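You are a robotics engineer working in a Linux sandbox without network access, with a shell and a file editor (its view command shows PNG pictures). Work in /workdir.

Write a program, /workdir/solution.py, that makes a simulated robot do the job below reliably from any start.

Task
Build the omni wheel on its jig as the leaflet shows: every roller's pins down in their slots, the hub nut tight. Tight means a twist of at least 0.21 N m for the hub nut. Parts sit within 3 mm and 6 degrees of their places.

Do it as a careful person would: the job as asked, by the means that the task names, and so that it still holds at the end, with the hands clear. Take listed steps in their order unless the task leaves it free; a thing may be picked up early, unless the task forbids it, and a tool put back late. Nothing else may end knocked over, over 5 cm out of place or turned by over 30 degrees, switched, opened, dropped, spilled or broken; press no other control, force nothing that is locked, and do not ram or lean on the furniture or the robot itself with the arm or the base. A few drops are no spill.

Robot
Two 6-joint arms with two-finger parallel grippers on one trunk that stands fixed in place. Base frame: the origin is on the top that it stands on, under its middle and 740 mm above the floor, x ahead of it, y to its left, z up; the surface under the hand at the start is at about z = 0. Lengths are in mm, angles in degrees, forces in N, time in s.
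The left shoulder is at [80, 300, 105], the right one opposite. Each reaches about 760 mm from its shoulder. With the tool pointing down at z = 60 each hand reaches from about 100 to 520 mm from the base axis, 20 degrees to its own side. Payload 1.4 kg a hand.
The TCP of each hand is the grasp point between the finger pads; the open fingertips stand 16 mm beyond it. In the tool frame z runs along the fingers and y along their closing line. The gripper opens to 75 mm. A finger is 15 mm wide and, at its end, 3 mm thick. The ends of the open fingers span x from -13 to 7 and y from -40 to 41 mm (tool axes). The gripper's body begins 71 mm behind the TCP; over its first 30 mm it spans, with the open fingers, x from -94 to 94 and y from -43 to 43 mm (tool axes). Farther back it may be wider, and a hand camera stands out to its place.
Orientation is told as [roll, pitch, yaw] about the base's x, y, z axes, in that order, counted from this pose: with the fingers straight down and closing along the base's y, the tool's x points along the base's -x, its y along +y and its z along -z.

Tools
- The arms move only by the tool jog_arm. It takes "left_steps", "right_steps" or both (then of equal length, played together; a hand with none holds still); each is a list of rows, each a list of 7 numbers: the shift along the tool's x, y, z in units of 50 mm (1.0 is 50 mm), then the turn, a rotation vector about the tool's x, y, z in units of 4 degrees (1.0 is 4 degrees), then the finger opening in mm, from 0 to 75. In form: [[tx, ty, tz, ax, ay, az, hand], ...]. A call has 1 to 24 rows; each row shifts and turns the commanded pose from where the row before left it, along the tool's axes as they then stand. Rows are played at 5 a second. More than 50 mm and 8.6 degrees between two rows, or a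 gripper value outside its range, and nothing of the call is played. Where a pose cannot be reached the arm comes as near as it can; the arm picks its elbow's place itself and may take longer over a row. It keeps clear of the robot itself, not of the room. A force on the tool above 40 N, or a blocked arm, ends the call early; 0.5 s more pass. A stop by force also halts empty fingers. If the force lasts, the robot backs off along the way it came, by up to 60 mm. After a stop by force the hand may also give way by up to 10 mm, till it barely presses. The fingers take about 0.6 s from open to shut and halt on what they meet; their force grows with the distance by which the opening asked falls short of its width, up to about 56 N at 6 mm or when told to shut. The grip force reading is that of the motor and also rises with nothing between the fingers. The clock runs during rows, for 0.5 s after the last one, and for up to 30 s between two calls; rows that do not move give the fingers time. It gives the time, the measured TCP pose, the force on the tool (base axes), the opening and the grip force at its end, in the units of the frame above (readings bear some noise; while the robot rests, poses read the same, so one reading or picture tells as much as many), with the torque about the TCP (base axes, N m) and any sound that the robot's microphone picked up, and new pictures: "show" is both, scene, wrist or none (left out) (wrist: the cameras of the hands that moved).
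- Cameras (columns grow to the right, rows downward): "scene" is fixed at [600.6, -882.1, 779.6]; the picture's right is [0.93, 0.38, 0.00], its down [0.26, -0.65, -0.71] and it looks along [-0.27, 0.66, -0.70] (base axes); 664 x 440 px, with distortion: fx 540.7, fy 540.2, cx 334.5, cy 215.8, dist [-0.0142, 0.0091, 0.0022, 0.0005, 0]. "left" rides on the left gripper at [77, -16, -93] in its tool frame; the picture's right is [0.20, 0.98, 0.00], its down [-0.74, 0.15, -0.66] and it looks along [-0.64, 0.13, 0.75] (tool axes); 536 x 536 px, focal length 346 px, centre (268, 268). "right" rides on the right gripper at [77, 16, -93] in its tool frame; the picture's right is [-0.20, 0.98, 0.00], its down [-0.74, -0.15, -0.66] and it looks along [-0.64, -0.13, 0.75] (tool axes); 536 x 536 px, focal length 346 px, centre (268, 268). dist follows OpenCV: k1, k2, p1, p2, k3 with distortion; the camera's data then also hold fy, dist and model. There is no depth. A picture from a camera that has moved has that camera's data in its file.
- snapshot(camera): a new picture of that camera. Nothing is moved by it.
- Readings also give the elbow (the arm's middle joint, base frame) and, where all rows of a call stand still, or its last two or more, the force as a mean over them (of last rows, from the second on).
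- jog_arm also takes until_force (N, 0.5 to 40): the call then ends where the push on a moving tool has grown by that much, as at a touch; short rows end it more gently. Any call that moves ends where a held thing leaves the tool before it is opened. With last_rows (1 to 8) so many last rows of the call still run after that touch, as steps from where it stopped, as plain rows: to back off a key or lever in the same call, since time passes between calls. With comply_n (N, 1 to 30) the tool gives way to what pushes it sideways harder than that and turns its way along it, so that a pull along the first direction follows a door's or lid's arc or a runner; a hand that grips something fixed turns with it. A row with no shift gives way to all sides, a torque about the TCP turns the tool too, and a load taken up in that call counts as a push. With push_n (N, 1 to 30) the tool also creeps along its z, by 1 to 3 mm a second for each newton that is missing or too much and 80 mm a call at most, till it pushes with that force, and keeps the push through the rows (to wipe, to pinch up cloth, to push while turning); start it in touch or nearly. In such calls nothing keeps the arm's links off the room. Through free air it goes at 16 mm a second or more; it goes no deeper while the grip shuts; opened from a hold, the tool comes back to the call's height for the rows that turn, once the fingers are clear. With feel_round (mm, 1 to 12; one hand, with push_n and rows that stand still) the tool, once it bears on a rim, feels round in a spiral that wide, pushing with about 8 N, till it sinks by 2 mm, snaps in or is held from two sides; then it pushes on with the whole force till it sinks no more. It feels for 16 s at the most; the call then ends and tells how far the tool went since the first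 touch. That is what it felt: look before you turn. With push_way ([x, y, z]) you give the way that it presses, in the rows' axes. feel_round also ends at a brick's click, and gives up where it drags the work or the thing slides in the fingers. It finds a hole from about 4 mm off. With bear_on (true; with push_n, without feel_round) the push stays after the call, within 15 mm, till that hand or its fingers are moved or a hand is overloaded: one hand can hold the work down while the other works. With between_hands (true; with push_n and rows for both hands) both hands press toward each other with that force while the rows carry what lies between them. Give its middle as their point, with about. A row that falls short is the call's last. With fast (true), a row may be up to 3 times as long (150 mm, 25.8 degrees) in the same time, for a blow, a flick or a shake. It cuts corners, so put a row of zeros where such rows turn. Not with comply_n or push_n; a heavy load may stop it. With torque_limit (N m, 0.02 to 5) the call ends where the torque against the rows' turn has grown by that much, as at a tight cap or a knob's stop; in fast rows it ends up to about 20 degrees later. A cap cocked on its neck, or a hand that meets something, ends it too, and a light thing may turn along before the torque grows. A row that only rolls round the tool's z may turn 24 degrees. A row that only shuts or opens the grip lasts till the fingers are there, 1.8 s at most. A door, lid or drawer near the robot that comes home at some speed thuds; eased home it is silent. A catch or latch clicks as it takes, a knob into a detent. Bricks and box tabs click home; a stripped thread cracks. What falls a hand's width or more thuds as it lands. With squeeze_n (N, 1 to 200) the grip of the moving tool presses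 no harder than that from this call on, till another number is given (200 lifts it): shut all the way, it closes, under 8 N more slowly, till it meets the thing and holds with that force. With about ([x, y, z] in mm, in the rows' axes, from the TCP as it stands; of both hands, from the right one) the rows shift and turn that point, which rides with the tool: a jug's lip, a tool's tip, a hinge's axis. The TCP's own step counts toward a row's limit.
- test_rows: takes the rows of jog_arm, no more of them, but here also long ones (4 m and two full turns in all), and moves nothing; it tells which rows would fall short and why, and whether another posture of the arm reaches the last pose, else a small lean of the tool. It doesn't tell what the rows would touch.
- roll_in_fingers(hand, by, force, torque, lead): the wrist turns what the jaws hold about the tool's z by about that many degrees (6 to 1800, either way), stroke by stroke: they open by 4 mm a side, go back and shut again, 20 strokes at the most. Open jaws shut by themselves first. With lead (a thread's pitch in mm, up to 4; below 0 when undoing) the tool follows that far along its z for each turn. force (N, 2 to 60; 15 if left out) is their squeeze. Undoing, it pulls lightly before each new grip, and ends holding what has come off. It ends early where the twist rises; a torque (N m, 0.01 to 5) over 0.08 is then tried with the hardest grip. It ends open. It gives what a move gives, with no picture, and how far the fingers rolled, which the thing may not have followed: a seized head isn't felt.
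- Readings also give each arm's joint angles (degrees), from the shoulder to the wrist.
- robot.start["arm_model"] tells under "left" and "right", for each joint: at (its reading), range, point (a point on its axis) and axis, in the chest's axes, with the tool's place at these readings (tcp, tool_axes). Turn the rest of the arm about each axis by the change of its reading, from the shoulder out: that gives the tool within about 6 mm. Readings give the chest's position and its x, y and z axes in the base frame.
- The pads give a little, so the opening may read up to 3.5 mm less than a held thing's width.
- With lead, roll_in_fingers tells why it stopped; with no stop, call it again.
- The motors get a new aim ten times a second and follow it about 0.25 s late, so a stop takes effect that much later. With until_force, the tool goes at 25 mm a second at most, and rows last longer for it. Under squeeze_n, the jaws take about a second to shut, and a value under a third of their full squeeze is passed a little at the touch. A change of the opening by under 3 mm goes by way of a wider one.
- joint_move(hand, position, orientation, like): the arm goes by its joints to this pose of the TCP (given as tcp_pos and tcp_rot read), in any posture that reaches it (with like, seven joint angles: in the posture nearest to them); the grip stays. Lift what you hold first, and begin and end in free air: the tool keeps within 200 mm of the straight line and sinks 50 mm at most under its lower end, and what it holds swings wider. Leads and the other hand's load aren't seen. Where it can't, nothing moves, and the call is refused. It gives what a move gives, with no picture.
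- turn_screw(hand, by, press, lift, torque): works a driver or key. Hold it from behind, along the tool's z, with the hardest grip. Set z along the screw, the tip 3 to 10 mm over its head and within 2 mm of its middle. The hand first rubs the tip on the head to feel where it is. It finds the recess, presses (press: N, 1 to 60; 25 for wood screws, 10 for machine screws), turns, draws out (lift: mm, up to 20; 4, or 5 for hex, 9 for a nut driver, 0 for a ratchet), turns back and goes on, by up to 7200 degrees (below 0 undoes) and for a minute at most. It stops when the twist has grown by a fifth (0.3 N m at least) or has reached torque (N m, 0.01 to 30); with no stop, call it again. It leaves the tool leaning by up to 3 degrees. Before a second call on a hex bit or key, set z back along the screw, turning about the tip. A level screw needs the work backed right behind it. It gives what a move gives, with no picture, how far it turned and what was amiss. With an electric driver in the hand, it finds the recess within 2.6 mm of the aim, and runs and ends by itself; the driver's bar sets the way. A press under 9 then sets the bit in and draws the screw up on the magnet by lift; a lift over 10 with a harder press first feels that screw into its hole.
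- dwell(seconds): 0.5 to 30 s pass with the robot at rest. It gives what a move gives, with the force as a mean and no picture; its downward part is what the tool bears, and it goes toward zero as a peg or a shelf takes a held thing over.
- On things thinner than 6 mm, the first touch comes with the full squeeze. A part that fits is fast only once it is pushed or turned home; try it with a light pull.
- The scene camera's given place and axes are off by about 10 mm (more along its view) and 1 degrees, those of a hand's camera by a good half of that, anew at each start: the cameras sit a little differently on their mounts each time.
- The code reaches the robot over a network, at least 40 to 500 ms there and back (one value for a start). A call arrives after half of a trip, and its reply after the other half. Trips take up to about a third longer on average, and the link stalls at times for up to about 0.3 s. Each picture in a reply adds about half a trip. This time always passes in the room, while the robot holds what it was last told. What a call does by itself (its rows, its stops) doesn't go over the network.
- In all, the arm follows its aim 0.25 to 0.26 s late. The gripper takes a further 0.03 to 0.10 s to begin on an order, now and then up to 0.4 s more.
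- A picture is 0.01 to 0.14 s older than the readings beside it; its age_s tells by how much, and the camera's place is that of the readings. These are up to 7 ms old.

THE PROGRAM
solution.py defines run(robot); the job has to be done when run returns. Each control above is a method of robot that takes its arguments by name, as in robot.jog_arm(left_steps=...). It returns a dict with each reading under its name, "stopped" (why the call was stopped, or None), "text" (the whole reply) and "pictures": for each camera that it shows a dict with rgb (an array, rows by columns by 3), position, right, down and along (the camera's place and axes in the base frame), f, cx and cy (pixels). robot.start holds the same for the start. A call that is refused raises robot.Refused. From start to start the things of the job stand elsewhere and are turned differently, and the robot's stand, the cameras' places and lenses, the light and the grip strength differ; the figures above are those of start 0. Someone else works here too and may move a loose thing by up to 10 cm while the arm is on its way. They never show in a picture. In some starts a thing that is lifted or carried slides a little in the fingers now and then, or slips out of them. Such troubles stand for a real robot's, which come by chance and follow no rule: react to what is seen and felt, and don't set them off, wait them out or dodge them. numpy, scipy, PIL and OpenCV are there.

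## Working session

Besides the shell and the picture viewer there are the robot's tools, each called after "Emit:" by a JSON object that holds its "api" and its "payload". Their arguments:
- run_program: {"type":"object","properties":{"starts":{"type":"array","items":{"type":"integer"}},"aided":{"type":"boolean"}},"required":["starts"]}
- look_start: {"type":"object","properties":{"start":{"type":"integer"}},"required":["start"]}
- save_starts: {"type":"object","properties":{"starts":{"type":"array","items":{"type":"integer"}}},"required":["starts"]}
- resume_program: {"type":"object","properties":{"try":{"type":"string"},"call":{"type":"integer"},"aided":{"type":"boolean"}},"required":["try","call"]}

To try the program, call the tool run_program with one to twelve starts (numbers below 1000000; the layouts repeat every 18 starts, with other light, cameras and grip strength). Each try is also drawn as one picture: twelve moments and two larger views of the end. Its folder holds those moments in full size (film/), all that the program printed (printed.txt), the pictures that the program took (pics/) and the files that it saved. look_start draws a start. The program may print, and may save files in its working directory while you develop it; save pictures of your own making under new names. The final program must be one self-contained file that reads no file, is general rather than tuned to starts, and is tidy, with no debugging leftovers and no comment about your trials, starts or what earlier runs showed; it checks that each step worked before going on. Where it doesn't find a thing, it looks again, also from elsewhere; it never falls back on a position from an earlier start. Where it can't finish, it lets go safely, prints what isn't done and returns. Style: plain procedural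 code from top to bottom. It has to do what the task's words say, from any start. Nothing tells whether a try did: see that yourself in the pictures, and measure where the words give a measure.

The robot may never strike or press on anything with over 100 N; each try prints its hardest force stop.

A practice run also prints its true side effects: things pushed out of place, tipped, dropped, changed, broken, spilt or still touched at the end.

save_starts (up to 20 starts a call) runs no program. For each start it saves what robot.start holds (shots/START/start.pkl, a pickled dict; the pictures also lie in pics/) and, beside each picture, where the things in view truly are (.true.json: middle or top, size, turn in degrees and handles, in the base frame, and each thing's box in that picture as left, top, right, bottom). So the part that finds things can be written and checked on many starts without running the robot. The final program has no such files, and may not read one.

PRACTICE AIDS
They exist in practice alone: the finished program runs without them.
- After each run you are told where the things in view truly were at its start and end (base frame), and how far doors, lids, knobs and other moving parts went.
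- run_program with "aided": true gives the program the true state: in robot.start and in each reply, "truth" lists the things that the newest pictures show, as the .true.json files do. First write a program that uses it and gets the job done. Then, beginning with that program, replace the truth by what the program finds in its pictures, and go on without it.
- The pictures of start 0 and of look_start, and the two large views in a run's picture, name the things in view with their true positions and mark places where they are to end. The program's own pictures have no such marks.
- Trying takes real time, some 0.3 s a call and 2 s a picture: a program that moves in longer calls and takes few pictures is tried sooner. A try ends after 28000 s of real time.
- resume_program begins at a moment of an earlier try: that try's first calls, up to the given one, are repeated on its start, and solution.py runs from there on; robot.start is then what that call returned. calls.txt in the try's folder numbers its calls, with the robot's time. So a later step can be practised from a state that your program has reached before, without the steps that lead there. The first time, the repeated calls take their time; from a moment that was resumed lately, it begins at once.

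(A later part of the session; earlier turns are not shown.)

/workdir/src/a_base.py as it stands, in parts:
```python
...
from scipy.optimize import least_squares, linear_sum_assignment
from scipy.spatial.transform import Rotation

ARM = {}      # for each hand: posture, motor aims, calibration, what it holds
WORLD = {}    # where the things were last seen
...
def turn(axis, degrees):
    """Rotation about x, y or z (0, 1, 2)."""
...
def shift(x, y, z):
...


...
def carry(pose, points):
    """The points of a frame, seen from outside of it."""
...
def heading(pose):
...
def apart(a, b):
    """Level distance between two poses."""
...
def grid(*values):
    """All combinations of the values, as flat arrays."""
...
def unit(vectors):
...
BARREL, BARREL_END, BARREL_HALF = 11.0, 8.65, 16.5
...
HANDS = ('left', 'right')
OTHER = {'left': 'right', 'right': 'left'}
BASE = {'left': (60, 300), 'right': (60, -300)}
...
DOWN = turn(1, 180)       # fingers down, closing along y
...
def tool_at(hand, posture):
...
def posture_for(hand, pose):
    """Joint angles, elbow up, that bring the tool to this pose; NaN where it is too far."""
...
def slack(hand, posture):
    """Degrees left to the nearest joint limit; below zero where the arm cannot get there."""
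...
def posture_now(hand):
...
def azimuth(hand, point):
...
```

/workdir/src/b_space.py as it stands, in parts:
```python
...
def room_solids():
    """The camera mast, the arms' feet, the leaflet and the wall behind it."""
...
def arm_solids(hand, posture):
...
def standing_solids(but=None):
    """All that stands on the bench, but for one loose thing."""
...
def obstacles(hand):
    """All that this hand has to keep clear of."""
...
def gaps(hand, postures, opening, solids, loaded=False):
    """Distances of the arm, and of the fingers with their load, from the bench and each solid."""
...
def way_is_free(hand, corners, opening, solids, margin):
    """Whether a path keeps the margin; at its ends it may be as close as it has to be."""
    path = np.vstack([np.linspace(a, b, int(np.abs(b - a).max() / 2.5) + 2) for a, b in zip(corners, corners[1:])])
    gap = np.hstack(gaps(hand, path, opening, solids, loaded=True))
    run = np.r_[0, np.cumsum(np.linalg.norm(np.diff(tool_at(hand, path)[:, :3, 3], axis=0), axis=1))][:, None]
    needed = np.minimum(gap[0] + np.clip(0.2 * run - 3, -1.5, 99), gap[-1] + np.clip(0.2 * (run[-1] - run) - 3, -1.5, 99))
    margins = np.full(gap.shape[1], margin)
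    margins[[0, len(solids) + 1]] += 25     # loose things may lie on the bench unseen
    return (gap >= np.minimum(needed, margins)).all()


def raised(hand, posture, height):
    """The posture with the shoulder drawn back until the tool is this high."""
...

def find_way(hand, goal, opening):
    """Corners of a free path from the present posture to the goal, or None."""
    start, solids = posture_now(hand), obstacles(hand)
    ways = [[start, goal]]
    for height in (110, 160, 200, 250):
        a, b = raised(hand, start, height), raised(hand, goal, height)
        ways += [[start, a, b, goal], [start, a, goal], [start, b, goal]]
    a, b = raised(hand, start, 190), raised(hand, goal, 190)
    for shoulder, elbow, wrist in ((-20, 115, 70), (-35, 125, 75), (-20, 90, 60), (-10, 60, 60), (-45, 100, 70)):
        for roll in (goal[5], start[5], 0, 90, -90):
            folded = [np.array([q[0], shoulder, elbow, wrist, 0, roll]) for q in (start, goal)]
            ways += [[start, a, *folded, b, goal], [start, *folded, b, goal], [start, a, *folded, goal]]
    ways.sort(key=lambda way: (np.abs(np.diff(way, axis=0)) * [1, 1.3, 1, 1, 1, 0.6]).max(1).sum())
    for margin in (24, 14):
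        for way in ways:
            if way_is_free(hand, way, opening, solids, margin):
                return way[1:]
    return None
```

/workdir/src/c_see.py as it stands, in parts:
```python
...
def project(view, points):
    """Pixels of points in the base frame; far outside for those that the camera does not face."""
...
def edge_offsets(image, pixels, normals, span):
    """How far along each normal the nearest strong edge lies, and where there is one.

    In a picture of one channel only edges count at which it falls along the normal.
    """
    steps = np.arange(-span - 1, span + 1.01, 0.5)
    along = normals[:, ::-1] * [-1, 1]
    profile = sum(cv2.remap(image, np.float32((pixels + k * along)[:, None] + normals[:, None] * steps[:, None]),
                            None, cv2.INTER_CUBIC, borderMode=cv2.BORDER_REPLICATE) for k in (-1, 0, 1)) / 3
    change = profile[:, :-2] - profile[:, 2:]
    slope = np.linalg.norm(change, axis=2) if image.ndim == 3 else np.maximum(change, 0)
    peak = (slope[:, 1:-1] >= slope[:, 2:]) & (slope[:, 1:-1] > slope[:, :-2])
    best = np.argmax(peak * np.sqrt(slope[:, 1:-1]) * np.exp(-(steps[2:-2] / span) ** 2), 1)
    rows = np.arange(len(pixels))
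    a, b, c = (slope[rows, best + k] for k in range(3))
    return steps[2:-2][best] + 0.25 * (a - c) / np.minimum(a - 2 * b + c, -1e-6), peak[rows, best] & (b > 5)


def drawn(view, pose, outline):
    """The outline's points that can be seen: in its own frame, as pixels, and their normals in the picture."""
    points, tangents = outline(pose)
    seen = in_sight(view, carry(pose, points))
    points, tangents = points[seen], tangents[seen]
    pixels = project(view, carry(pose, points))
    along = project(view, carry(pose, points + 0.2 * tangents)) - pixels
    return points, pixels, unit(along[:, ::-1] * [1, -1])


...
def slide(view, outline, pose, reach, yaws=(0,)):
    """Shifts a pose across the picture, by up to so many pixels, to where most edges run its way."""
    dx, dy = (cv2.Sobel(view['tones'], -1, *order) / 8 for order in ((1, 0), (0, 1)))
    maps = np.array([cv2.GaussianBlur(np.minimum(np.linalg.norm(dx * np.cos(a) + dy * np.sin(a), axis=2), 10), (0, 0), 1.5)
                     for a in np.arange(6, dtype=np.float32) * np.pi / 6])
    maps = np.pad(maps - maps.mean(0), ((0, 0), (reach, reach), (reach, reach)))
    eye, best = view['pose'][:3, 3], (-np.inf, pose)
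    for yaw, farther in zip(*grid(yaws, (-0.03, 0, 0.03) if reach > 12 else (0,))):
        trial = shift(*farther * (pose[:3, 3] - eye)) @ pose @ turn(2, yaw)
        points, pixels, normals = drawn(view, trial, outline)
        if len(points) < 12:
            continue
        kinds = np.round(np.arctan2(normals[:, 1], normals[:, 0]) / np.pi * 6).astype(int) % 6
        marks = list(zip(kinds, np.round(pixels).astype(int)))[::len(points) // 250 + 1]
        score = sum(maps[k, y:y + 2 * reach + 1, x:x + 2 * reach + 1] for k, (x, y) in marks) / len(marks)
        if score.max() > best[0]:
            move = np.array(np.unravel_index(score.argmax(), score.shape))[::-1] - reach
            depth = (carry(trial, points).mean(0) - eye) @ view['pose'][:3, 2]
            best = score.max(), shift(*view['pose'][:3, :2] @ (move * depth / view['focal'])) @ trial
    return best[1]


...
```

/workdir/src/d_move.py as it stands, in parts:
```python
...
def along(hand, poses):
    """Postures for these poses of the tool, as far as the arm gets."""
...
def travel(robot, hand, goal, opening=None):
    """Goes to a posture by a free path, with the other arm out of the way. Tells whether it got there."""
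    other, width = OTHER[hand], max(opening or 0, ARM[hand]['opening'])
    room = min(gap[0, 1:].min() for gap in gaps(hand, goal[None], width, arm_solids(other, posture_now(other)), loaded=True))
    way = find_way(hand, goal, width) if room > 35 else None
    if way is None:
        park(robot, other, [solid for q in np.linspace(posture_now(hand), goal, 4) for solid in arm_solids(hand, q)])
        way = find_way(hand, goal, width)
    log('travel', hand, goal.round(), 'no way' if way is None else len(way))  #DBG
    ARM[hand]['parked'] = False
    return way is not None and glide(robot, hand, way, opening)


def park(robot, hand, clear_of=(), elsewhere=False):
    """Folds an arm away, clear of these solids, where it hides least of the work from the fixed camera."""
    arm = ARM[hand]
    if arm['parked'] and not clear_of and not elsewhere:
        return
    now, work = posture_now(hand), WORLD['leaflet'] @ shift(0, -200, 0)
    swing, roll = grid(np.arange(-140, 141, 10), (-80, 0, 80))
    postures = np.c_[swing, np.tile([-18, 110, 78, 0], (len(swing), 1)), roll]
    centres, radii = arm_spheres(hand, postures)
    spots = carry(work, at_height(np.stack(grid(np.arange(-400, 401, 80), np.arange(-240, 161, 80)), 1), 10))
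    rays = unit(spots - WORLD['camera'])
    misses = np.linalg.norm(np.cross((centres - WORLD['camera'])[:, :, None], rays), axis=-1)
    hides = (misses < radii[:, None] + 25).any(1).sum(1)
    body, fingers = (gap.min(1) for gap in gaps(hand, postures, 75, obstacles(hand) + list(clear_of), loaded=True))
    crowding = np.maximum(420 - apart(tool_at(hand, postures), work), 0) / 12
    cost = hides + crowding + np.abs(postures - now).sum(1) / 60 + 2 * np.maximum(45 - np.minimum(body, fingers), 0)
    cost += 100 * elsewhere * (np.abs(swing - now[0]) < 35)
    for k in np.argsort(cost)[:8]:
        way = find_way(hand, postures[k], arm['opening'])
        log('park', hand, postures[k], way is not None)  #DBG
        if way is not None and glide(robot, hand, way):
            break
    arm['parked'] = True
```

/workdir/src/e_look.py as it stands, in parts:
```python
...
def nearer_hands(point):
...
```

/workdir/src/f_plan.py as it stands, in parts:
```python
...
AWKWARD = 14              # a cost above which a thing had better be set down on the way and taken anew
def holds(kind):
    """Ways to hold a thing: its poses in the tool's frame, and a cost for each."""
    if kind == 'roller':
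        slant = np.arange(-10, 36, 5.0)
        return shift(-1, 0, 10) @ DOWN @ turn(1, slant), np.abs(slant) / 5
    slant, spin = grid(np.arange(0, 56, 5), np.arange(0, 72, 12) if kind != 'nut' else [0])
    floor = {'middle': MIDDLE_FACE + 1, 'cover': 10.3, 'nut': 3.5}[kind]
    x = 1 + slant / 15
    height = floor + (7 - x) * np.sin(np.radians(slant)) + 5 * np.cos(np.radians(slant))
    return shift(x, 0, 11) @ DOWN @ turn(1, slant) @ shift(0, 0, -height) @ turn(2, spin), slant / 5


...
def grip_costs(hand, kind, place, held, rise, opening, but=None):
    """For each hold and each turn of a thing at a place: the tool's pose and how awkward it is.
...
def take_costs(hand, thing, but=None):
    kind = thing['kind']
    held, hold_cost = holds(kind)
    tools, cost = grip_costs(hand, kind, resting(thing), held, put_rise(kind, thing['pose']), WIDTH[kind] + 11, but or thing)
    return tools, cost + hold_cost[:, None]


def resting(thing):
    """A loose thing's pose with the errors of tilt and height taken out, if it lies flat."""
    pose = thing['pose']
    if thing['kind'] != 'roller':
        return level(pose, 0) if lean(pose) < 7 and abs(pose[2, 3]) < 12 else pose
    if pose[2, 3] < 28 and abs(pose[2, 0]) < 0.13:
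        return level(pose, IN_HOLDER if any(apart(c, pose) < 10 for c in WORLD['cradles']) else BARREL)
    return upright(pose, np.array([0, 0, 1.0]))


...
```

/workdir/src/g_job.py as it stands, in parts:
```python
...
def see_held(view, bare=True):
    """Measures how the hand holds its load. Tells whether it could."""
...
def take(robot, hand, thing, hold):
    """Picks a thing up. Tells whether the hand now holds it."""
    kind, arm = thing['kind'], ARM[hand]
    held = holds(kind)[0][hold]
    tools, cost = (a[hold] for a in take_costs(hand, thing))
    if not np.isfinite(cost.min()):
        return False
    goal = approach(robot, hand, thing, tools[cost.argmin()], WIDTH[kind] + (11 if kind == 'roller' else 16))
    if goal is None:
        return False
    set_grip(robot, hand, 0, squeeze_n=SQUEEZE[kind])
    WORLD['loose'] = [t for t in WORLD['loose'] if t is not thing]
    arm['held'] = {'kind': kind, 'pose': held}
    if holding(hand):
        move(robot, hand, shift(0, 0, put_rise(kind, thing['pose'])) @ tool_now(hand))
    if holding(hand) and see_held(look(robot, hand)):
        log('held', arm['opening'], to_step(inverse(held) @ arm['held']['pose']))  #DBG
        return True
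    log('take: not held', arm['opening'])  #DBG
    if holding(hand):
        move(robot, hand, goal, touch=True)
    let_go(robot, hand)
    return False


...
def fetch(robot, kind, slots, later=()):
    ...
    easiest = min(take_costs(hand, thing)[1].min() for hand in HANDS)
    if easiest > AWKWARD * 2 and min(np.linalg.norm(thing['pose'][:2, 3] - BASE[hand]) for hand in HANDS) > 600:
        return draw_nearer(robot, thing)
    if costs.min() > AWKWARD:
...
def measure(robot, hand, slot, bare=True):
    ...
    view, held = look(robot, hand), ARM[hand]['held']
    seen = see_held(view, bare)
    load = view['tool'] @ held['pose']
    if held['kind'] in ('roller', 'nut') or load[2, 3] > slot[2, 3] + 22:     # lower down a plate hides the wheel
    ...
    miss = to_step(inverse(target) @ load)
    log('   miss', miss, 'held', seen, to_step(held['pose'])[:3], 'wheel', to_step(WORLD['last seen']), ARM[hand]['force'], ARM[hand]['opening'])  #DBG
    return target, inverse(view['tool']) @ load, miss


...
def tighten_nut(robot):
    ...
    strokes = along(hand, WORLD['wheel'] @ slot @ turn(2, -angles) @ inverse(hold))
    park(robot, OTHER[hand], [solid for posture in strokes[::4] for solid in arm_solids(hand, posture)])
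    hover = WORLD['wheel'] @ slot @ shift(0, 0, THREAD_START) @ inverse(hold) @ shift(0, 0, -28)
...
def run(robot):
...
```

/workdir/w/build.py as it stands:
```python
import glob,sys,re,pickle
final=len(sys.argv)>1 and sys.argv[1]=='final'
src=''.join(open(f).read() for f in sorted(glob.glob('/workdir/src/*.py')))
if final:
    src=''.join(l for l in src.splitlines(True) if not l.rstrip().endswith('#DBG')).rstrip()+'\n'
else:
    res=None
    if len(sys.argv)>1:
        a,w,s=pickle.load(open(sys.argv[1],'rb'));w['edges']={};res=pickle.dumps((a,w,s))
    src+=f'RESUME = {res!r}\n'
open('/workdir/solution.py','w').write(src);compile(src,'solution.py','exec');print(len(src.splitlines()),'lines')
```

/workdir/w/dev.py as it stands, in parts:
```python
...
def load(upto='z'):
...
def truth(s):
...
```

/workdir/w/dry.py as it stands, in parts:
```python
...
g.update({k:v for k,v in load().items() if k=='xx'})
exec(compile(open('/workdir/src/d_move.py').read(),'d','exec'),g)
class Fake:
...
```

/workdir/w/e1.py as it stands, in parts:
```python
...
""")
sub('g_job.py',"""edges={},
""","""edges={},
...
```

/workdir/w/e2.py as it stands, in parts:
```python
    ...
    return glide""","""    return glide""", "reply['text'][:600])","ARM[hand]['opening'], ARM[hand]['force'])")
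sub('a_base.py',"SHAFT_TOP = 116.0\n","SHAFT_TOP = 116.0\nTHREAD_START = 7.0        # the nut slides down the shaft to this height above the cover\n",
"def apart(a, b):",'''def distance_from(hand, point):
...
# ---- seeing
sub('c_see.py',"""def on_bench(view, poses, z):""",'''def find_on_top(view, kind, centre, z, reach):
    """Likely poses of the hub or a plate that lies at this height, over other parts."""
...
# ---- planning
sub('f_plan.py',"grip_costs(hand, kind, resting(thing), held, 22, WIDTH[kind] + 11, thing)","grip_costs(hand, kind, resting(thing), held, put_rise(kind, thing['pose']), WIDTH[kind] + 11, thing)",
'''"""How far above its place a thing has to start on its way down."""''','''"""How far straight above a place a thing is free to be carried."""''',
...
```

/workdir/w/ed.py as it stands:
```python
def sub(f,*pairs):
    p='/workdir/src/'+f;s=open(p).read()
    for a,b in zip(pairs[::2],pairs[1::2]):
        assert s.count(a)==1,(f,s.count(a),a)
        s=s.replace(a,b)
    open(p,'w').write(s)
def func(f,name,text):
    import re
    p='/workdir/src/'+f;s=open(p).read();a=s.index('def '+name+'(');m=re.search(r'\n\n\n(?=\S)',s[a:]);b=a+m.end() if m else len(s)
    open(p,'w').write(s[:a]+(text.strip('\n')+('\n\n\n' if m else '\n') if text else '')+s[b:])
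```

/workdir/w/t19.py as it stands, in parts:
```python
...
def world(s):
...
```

```bash
cd /workdir/w; cat > t28.py <<'E'
from t19 import *
import pickle
for s in (5,15):
    a,w,l=pickle.load(open(f'/tmp/noway{s}.pkl','rb'));ARM.update(a);WORLD.update(w);h=l[1];goal=l[2]
    print(s,h,posture_now(h),goal,WORLD['leaflet'][:3,3],heading(WORLD['leaflet']),posture_now(OTHER[h]))
    so=obstacles(h)
    for q in (posture_now(h),goal):
        b,f=gaps(h,q[None],75,so);print(b.min(),b.argmin(),f.min(),f.argmin(),len(room_solids()))
    for sw in np.arange(-60,61,10):
        o=[]
        for fo in ((-20, 115, 70), (-35, 125, 75), (-20, 90, 60), (-10, 60, 60), (-45, 100, 70),(-18,110,78),(-50,140,80)):
            o.append(max(min(x.min() for x in gaps(h,np.array([[sw,*fo,0,r]]),75,so)) for r in (-90,0,90)))
        print(sw,np.array(o))
E
python3 t28.py
```

```text
5 right [140.0 -18.0 110.0  78.0  -0.0  -0.0] [28.0 20.0 78.0 74.0 -1.0 99.0] [ 343.2 -252.2    0.0] -173.0 [ 20.0 -18.0 110.0  78.0  -0.0  -0.0]
40.067553316916914 10 60.0 0 11
50.46554022452956 9 29.011744296851283 15 11
-60 [ -97.4  -41.8 -114.3 -145.2   -0.5  -99.4  -26.2]
-50 [ -75.8  -45.1  -94.3 -108.4   13.8  -77.6  -33.1]
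-40 [-51.9 -49.9 -63.1 -63.4  29.4 -49.1 -31.2]
-30 [-51.1 -50.0 -30.8 -31.0  32.1 -51.0 -30.2]
-20 [-48.5 -43.5  10.2   7.8  49.0 -43.5 -29.4]
-10 [-34.9 -21.8  44.0  51.9  60.0 -27.4 -16.1]
0 [ 1.1  9.1 60.0 60.0 60.0  2.1  2.3]
10 [38.4 35.0 60.0 60.0 60.0 38.3 16.6]
20 [60.0 55.4 60.0 60.0 60.0 60.0 16.6]
30 [60.0 60.0 60.0 60.0 60.0 60.0 16.6]
40 [60.0 60.0 60.0 60.0 46.3 60.0 16.6]
50 [60.0 47.5 60.0 60.0 23.4 60.0 12.8]
60 [60.0 32.1 60.0 60.0  4.0 60.0 -8.4]
15 left [-130.0  -18.0  110.0   78.0   -0.0   80.0] [-47.0  23.0  75.0  75.0  -1.0  99.0] [394.9 258.6   0.0] -3.0000000000000004 [-30.0 -18.0 110.0  78.0   0.0  80.0]
60.0 0 60.0 0 11
60.0 0 33.92558177218265 15 11
-60 [ 60.0  16.0  60.0  60.0 -13.6  60.0 -26.6]
-50 [60.0 30.1 60.0 60.0  4.3 60.0 -7.1]
-40 [60.0 47.1 60.0 60.0 25.9 60.0 16.5]
-30 [60.0 60.0 60.0 60.0 50.5 60.0 16.6]
-20 [60.0 53.6 60.0 60.0 60.0 60.0 16.6]
-10 [42.7 34.4 60.0 60.0 60.0 42.2 16.6]
0 [ 5.0  8.4 60.0 60.0 60.0  5.6  4.3]
10 [-34.9 -20.4  51.7  59.9  60.0 -25.4  -4.0]
20 [-48.8 -43.5  16.7  14.0  50.5 -39.5 -18.0]
30 [-46.2 -41.0 -25.5 -27.0  32.4 -33.1 -29.6]
40 [-45.6 -39.3 -61.9 -62.1  29.4 -46.9 -20.6]
50 [ -76.2  -39.0  -89.9 -101.9   14.4  -77.9   -5.5]
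60 [-100.5  -42.2 -118.4 -142.5   -8.3 -102.4    6.8]
```

```bash
cd /workdir/w; cat > e3.py <<'E'
from ed import *
sub('a_base.py',"from scipy.spatial.transform","from scipy.sparse.csgraph import dijkstra\nfrom scipy.spatial.transform")
sub('b_space.py',"""    run = np.r_[0, np.cumsum(np.linalg.norm(np.diff(tool_at(hand, path)[:, :3, 3], axis=0), axis=1))][:, None]
    needed = np.minimum(gap[0] + np.clip(0.2 * run - 3, -1.5, 99), gap[-1] + np.clip(0.2 * (run[-1] - run) - 3, -1.5, 99))""",
"""    gone = np.r_[0, np.cumsum(np.linalg.norm(np.diff(tool_at(hand, path)[:, :3, 3], axis=0), axis=1))][:, None]
    needed = np.minimum(gap[0] + np.clip(0.2 * gone - 3, -1.5, 99), gap[-1] + np.clip(0.2 * (gone[-1] - gone) - 3, -1.5, 99))""",
"def find_way(",'''def effort(change):
    """How long a change of posture takes, in degrees of the joint that matters most."""
    return (np.abs(change) * [1, 1.3, 1, 1, 1, 0.6]).max(-1)


def search_way(hand, goal, opening, solids):
    """Corners of a free path that leads through postures strewn about, or None."""
    ends = [posture_now(hand), goal]
    strewn = np.random.uniform([-140, -55, 45, 20, -25, -100], [140, 35, 140, 85, 25, 100], (900, 6))
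    near = [raised(hand, end, height) for end in ends for height in (110, 160, 220)]
    near += [posture_for(hand, tool_at(hand, end) @ shift(0, 0, -back)) for end in ends for back in (40, 80)]
    strewn = np.vstack([near, strewn, np.repeat(near, 12, 0) + np.random.normal(0, 12, (12 * len(near), 6))])
    strewn = strewn[slack(hand, strewn) > 3]
    room = np.hstack(gaps(hand, strewn, opening, solids, loaded=True))
    nodes = np.vstack([ends, strewn[(room.min(1) > 20) & (room[:, [0, len(solids) + 1]].min(1) > 45)]])
    lengths, free = effort(nodes[:, None] - nodes), set()
    lengths = np.where(lengths < 70, lengths + lengths ** 2 / 100 + 5, 0)
    for _ in range(250):
        onward, way = dijkstra(lengths, indices=1, return_predecessors=True)[1], [0]
        while onward[way[-1]] >= 0:
            way.append(onward[way[-1]])
        for a, b in set(zip(way, way[1:])) - free:
            if not way_is_free(hand, nodes[[a, b]], opening, solids, 14):
                lengths[a, b] = lengths[b, a] = 0
            else:
                free.add((a, b))
        if set(zip(way, way[1:])) <= free:
            return list(nodes[way[1:]]) or None
    return None


def find_way(''',
"""    ways.sort(key=lambda way: (np.abs(np.diff(way, axis=0)) * [1, 1.3, 1, 1, 1, 0.6]).max(1).sum())""",
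"""    ways.sort(key=lambda way: effort(np.diff(way, axis=0)).sum())""",
"""                return way[1:]
    return None""","""                return way[1:]
    return search_way(hand, goal, opening, solids)""")
sub('c_see.py',"""    along = normals[:, ::-1] * [-1, 1]
    profile = sum(cv2.remap(image, np.float32((pixels + k * along)""","""    tangents = normals[:, ::-1] * [-1, 1]
    profile = sum(cv2.remap(image, np.float32((pixels + k * tangents)""",
"""    along = project(view, carry(pose, points + 0.2 * tangents)) - pixels
    return points, pixels, unit(along[:, ::-1] * [1, -1])""","""    onward = project(view, carry(pose, points + 0.2 * tangents)) - pixels
    return points, pixels, unit(onward[:, ::-1] * [1, -1])""",
"            move = np.array(","            offset = np.array(","(move * depth","(offset * depth")
sub('d_move.py',"[solid for q in np.linspace(posture_now(hand), goal, 4) for solid in arm_solids(hand, q)]","sum((arm_solids(hand, q) for q in np.linspace(posture_now(hand), goal, 4)), [])")
sub('g_job.py',"[solid for posture in strokes[::4] for solid in arm_solids(hand, posture)]","sum((arm_solids(hand, posture) for posture in strokes[::4]), [])",
"    seen = see_held(view, bare)\n","    see_held(view, bare)\n","'held', seen, to_step","'held', to_step")
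E
python3 e3.py; python3 build.py; cat > t28.py <<'E'
from t19 import *
import pickle
for s in (5,15):
    a,w,l=pickle.load(open(f'/tmp/noway{s}.pkl','rb'));ARM.update(a);WORLD.update(w);h=l[1];goal=l[2]
    for i in range(3):
        t=time.time();w=search_way(h,goal,75,obstacles(h));print(time.time()-t);print(np.array(w))
E
python3 t28.py
```

```text
1985 lines
0.12546300888061523
[[ 99.4 -23.7  89.7  78.3  13.3 -15.0]
 [ 65.5  -4.8  79.5  50.4 -19.7  41.5]
 [ 28.0  20.0  78.0  74.0  -1.0  99.0]]
0.07325243949890137
[[106.8 -21.8 132.7  80.3  22.5  -3.2]
 [ 66.1  -5.2 111.1  46.2  -6.7  48.9]
 [ 28.0  20.0  78.0  74.0  -1.0  99.0]]
0.12054228782653809
[[114.3 -23.2  86.3  78.0   5.0  19.1]
 [ 71.4   1.5  62.1  78.2  11.1  40.9]
 [ 28.0  20.0  78.0  74.0  -1.0  99.0]]
0.1673741340637207
[[-127.5  -24.3   94.6   84.6   -5.2   49.2]
 [ -88.3    2.1   64.8   78.1  -21.3   65.0]
 [ -58.6   22.8   75.2   75.6  -12.9  108.7]
 [ -47.0   23.0   75.0   75.0   -1.0   99.0]]
0.3124814033508301
[[-93.6 -26.3  82.8  71.3  24.9  11.8]
 [-69.6  -6.3  72.0  69.4  10.0  40.1]
 [-47.0  23.0  75.0  75.0  -1.0  99.0]]
0.44369077682495117
[[-116.5  -27.5  119.3   71.7  -19.2   67.4]
 [ -47.0   23.0   75.0   75.0   -1.0   99.0]]
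```

```bash
cd /workdir/w; cat > e3.py <<'E'
from ed import *
sub('d_move.py',"""    swing, roll = grid(np.arange(-140, 141, 10), (-80, 0, 80))
    postures = np.c_[swing, np.tile([-18, 110, 78, 0], (len(swing), 1)), roll]
""","""    swing, roll, high = grid(np.arange(-70, 141, 10) * np.sign(BASE[hand][1]), (-80, 0, 80), (0, 1))
    postures = np.c_[swing, [-18, 110, 78, 0] + np.outer(high, [-10, -20, -10, 0]), roll]
""","cost = hides + crowding +","cost = hides + crowding + 3 * high +")
E
python3 e3.py; python3 build.py; cat > t26.py <<'E'
from t19 import *
for s in range(18):
    world(s);o=f'{s:2d}'
    R=[x for x in WORLD['loose'] if x['kind']=='roller'];rest=[x for x in WORLD['loose'] if x['kind']!='roller']
    while R:
        WORLD['loose']=rest+R
        C=np.array([[take_costs(h,th)[1].min() for h in HANDS] for th in R]);i=C.min(1).argmin();th=R.pop(i);c=C[i]
        h=HANDS[np.argmin(c)] if np.isfinite(min(c)) else nearer_hands(th['pose'][:3,3])[0]
        if min(c)>4:
            tools,cost=take_costs(h,th);k=np.unravel_index(cost.argmin(),cost.shape);q=posture_for(h,tools[k])
            o+=f"\n  {th['pose'][:2,3].round()} {h[0]} d{np.linalg.norm(th['pose'][:2,3]-BASE[h]):.0f} ax{(heading(th['pose'])-azimuth(h,th['pose'][:3,3])+90)%180-90:.0f} c{min(c):.0f} slant {-10+5*k[0]} roll {-36+4*(k[1]%19)} q {q.round()}"
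    print(o)
E
python3 t26.py
```

```text
1985 lines
 0
  [ 619.0 -425.0] r d573 ax71 c8 slant -10 roll 12 q [-19.0  60.0  40.0  66.0  -7.0 103.0]
 1
 2
 3
 4
 5
  [606.0 126.0] l d573 ax-78 c13 slant 0 roll -16 q [-14.0  59.0  42.0  64.0  -2.0 -98.0]
 6
 7
  [ 90.0 -52.0] r d250 ax41 c6 slant 25 roll 0 q [ 77.0 -11.0 138.0  35.0 -18.0 -44.0]
 8
 9
10
  [ 92.0 -30.0] l d332 ax26 c4 slant -10 roll -8 q [-77.0  32.0  90.0  66.0  11.0 -17.0]
11
  [88.0 39.0] l d262 ax-50 c6 slant -10 roll 8 q [ -67.0    1.0  130.0   53.0   12.0 -113.0]
12
13
  [ 602.0 -380.0] r d548 ax52 c8 slant 30 roll 0 q [-13.0  58.0  42.0  63.0 -25.0 -53.0]
  [ 634.0 -413.0] r d585 ax55 c34 slant 35 roll -8 q [-16.0  59.0  43.0  52.0 -26.0 -56.0]
14
15
  [ 603.0 -110.0] r d575 ax82 c13 slant 0 roll 16 q [15.0 61.0 38.0 66.0  1.0 94.0]
  [ 648.0 -101.0] r d621 ax82 cinf slant -10 roll -36 q [ 28.0  60.0  48.0  39.0  19.0 -76.0]
16
17
```

```bash
cd /workdir/w; cat > t29.py <<'E'
from t19 import *
for t in truth(15):
    print(t['name'],t['centre'],t.get('size'),t['yaw'])
for s,pos in ((15,(648,-101)),(13,(634,-413)),(5,(606,126))):
  world(s);th=min(WORLD['loose'],key=lambda t:np.linalg.norm(t['pose'][:2,3]-pos));WORLD['loose']=[t for t in WORLD['loose'] if t['kind']!='roller']+[th]
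  h='left' if s==5 else 'right'
  for depth in (10,13):
   for op in (33,29):
    sl=np.arange(-20,51,5.);held=shift(-1,0,depth)@DOWN@turn(1,sl)
    tools,cost=grip_costs(h,'roller',resting(th),held,22,op,th);k=np.unravel_index(cost.argmin(),cost.shape);q=posture_for(h,tools[k]);b,f=gaps(h,q[None],op,standing_solids(th))
    print(s,depth,op,f'c{cost.min():.0f} slant {sl[k[0]]} roll {-36+4*(k[1]%19)}',q.round(),b.min().round(1),f.min().round(1),f.argmin())
E
python3 t29.py; ls ../shots/15/pics 2>/dev/null | head
```

```text
middle spoke plate [232.0, 141.0, 16.0] [118.0, 117.0, 32.0] 35.0
cover plate [481.0, 142.0, 10.0] [115.0, 117.0, 20.0] 95.0
roller [199.0, -67.0, 16.0] [22.0, 22.0, 44.0] -22.0
roller [241.0, -84.0, 16.0] [22.0, 22.0, 44.0] -22.0
roller [284.0, -101.0, 16.0] [22.0, 22.0, 44.0] -22.0
roller [327.0, -119.0, 16.0] [22.0, 22.0, 44.0] -22.0
roller [369.0, -136.0, 16.0] [22.0, 22.0, 44.0] -22.0
roller [467.0, -136.0, 16.0] [22.0, 22.0, 44.0] 11.0
roller [512.0, -127.0, 16.0] [22.0, 22.0, 44.0] 11.0
roller [557.0, -119.0, 16.0] [22.0, 22.0, 44.0] 11.0
roller [603.0, -110.0, 16.0] [22.0, 22.0, 44.0] 11.0
roller [648.0, -101.0, 16.0] [22.0, 22.0, 44.0] 11.0
hub nut [742.0, 240.0, 8.0] [30.0, 30.0, 15.0] -52.0
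leaflet [400.0, 355.0, 133.0] [420.0, 193.0, 265.0] -3.0
wheel hub [399.0, 40.0, 72.0] [115.0, 117.0, 88.0] 0.0
roller holder [284.0, -101.0, 9.0] [224.0, 52.0, 18.0] -22.0
15 10 33 cinf slant -20.0 roll -36 [ 30.0  72.0  28.0  52.0  30.0 -72.0] 27.2 -1.4 54
15 10 29 cinf slant -20.0 roll -36 [ 30.0  72.0  28.0  52.0  30.0 -72.0] 27.2 -1.3 54
15 13 33 c17 slant -5.0 roll 28 [14.0 59.0 46.0 47.0 -4.0 92.0] 33.0 1.8 54
15 13 29 c9 slant -5.0 roll 28 [14.0 59.0 46.0 47.0 -4.0 92.0] 33.0 2.7 54
13 10 33 c5 slant 45.0 roll 0 [-19.0  63.0  38.0  55.0 -39.0 -55.0] 13.4 3.1 54
13 10 29 c5 slant 45.0 roll 0 [-19.0  63.0  38.0  55.0 -39.0 -55.0] 13.4 3.1 54
13 13 33 c3 slant 45.0 roll 0 [-20.0  62.0  38.0  55.0 -39.0 -55.0] 15.5 5.2 54
13 13 29 c3 slant 45.0 roll 0 [-20.0  62.0  38.0  55.0 -39.0 -55.0] 15.5 5.2 54
5 10 33 c13 slant -5.0 roll -16 [-12.0  58.0  44.0  61.0   3.0 -96.0] 33.5 2.0 27
5 10 29 c8 slant -5.0 roll -16 [-12.0  58.0  44.0  61.0   3.0 -96.0] 33.5 2.6 27
5 13 33 c3 slant 0.0 roll -16 [-14.0  58.0  42.0  64.0  -2.0 -98.0] 33.3 4.8 27
5 13 29 c3 slant 0.0 roll -16 [-14.0  58.0  42.0  64.0  -2.0 -98.0] 33.3 5.4 27
000_left.json
000_left.png
000_left.true.json
000_right.json
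000_right.png
000_right.true.json
000_scene.json
000_scene.png
000_scene.true.json
```

```bash
cd /workdir/w; cat > e3.py <<'E'
from ed import *
sub('f_plan.py',"""        slant = np.arange(-10, 36, 5.0)
        return shift(-1, 0, 10) @ DOWN @ turn(1, slant), np.abs(slant) / 5
""","""        slant, shallow = grid(np.arange(-10, 46, 5), (0, 1))
        return shift(-1, 0, 10 + 3 * shallow) @ DOWN @ turn(1, slant), np.abs(slant) / 5 + 8 * shallow
""","WIDTH[kind] + 11, but or thing)","WIDTH[kind] + 8, but or thing)")
sub('g_job.py',"WIDTH[kind] + (11 if kind == 'roller' else 16))","WIDTH[kind] + (8 if kind == 'roller' else 16))",
"""    if easiest > AWKWARD * 2 and min(np.linalg.norm(thing['pose'][:2, 3] - BASE[hand]) for hand in HANDS) > 600:
""","""    far = min(np.linalg.norm(thing['pose'][:2, 3] - BASE[hand]) for hand in HANDS) > 580
    if far and easiest > 2 * AWKWARD and not in_holder(thing['pose']):
""")
sub('f_plan.py',"IN_HOLDER if any(apart(c, pose) < 10 for c in WORLD['cradles']) else BARREL","IN_HOLDER if in_holder(pose) else BARREL",
"def resting(",'''def in_holder(pose):
    return any(apart(cradle, pose) < 10 for cradle in WORLD['cradles'])


def resting(''')
E
python3 e3.py; python3 build.py; (timeout 570 python3 dry.py "[5,13,0,1,2,3,4,6,7]" > /tmp/d1 2>&1 &  timeout 570 python3 dry.py "[15,16,8,9,10,11,12,14,17]" > /tmp/d2 2>&1; wait); cat /tmp/d1 /tmp/d2
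```

```text
1990 lines
The wheel is built; the nut took a twist of 0.40 N m.
5 sim 660s calls 237 pics 136 cpu 19 r0 r2 r2 r3 r11 minf pulled m11 r1 r2 r5 r6 r10 c3 n5
The wheel is built; the nut took a twist of 0.40 N m.
13 sim 496s calls 199 pics 118 cpu 24 r0 r0 r0 r0 r1 m3 r0 r2 r4 r13 r20 R24 c6 n3
The wheel is built; the nut took a twist of 0.40 N m.
0 sim 490s calls 200 pics 118 cpu 16 r0 r0 r0 r0 r1 m3 r0 r1 r0 r5 r7 c5 n6
The wheel is built; the nut took a twist of 0.40 N m.
1 sim 519s calls 204 pics 118 cpu 18 r0 r0 r0 r0 r0 m6 r0 r0 r0 r0 r0 c0 n1
The wheel is built; the nut took a twist of 0.40 N m.
2 sim 552s calls 210 pics 120 cpu 17 r0 r0 r0 r0 r0 m6 r0 r0 r0 r0 r1 c0 n10
The wheel is built; the nut took a twist of 0.40 N m.
3 sim 512s calls 200 pics 118 cpu 22 r0 r0 r0 r0 r0 m9 r0 r0 r1 r2 r2 c2 n2
The wheel is built; the nut took a twist of 0.40 N m.
4 sim 511s calls 200 pics 118 cpu 22 r0 r0 r0 r0 r0 m2 r0 r0 r1 r1 r2 c2 n3
The wheel is built; the nut took a twist of 0.40 N m.
6 sim 515s calls 201 pics 119 cpu 20 r0 r0 r0 r0 r0 m2 r0 r0 r0 r0 r0 c1 n1
The wheel is built; the nut took a twist of 0.40 N m.
7 sim 517s calls 201 pics 118 cpu 26 r0 r0 r0 r0 r0 m3 r0 r0 r1 r1 r9 c2 n2
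The wheel is built; the nut took a twist of 0.40 N m.
15 sim 642s calls 236 pics 134 cpu 25 r0 r3 r3 r4 r0 m5 r1 r6 r9 r11 r22 R26 c4 ninf pulled n9
The wheel is built; the nut took a twist of 0.40 N m.
16 sim 526s calls 209 pics 124 cpu 20 r0 r0 r0 r0 r1 m3 r0 r0 r1 r1 r4 c3 ninf pulled n10
The wheel is built; the nut took a twist of 0.40 N m.
8 sim 516s calls 200 pics 118 cpu 18 r0 r0 r0 r1 r3 m2 r0 r0 r1 r1 r2 c0 n1
The wheel is built; the nut took a twist of 0.40 N m.
9 sim 537s calls 210 pics 120 cpu 27 r0 r0 r0 r0 r3 NOWAY r2 m3 r0 r0 r0 r1 r1 c0 n4
The wheel is built; the nut took a twist of 0.40 N m.
10 sim 517s calls 203 pics 118 cpu 21 r0 r0 r0 r0 r4 m3 r0 r0 r1 r2 r2 c2 n5
The wheel is built; the nut took a twist of 0.40 N m.
11 sim 524s calls 203 pics 120 cpu 22 r0 r0 r0 r0 r0 m2 r0 r0 r1 r2 r9 c3 n2
The wheel is built; the nut took a twist of 0.40 N m.
12 sim 497s calls 200 pics 120 cpu 17 r0 r0 r0 r0 r1 m3 r0 r0 r1 r1 r4 c7 n6
The wheel is built; the nut took a twist of 0.40 N m.
14 sim 516s calls 201 pics 120 cpu 20 r0 r0 r0 r0 r0 m1 r0 r0 r0 r0 r0 c3 n1
The wheel is built; the nut took a twist of 0.40 N m.
17 sim 549s calls 208 pics 119 cpu 19 r0 r0 r0 r0 r0 m2 r0 r0 r0 r0 r0 c0 n1
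```

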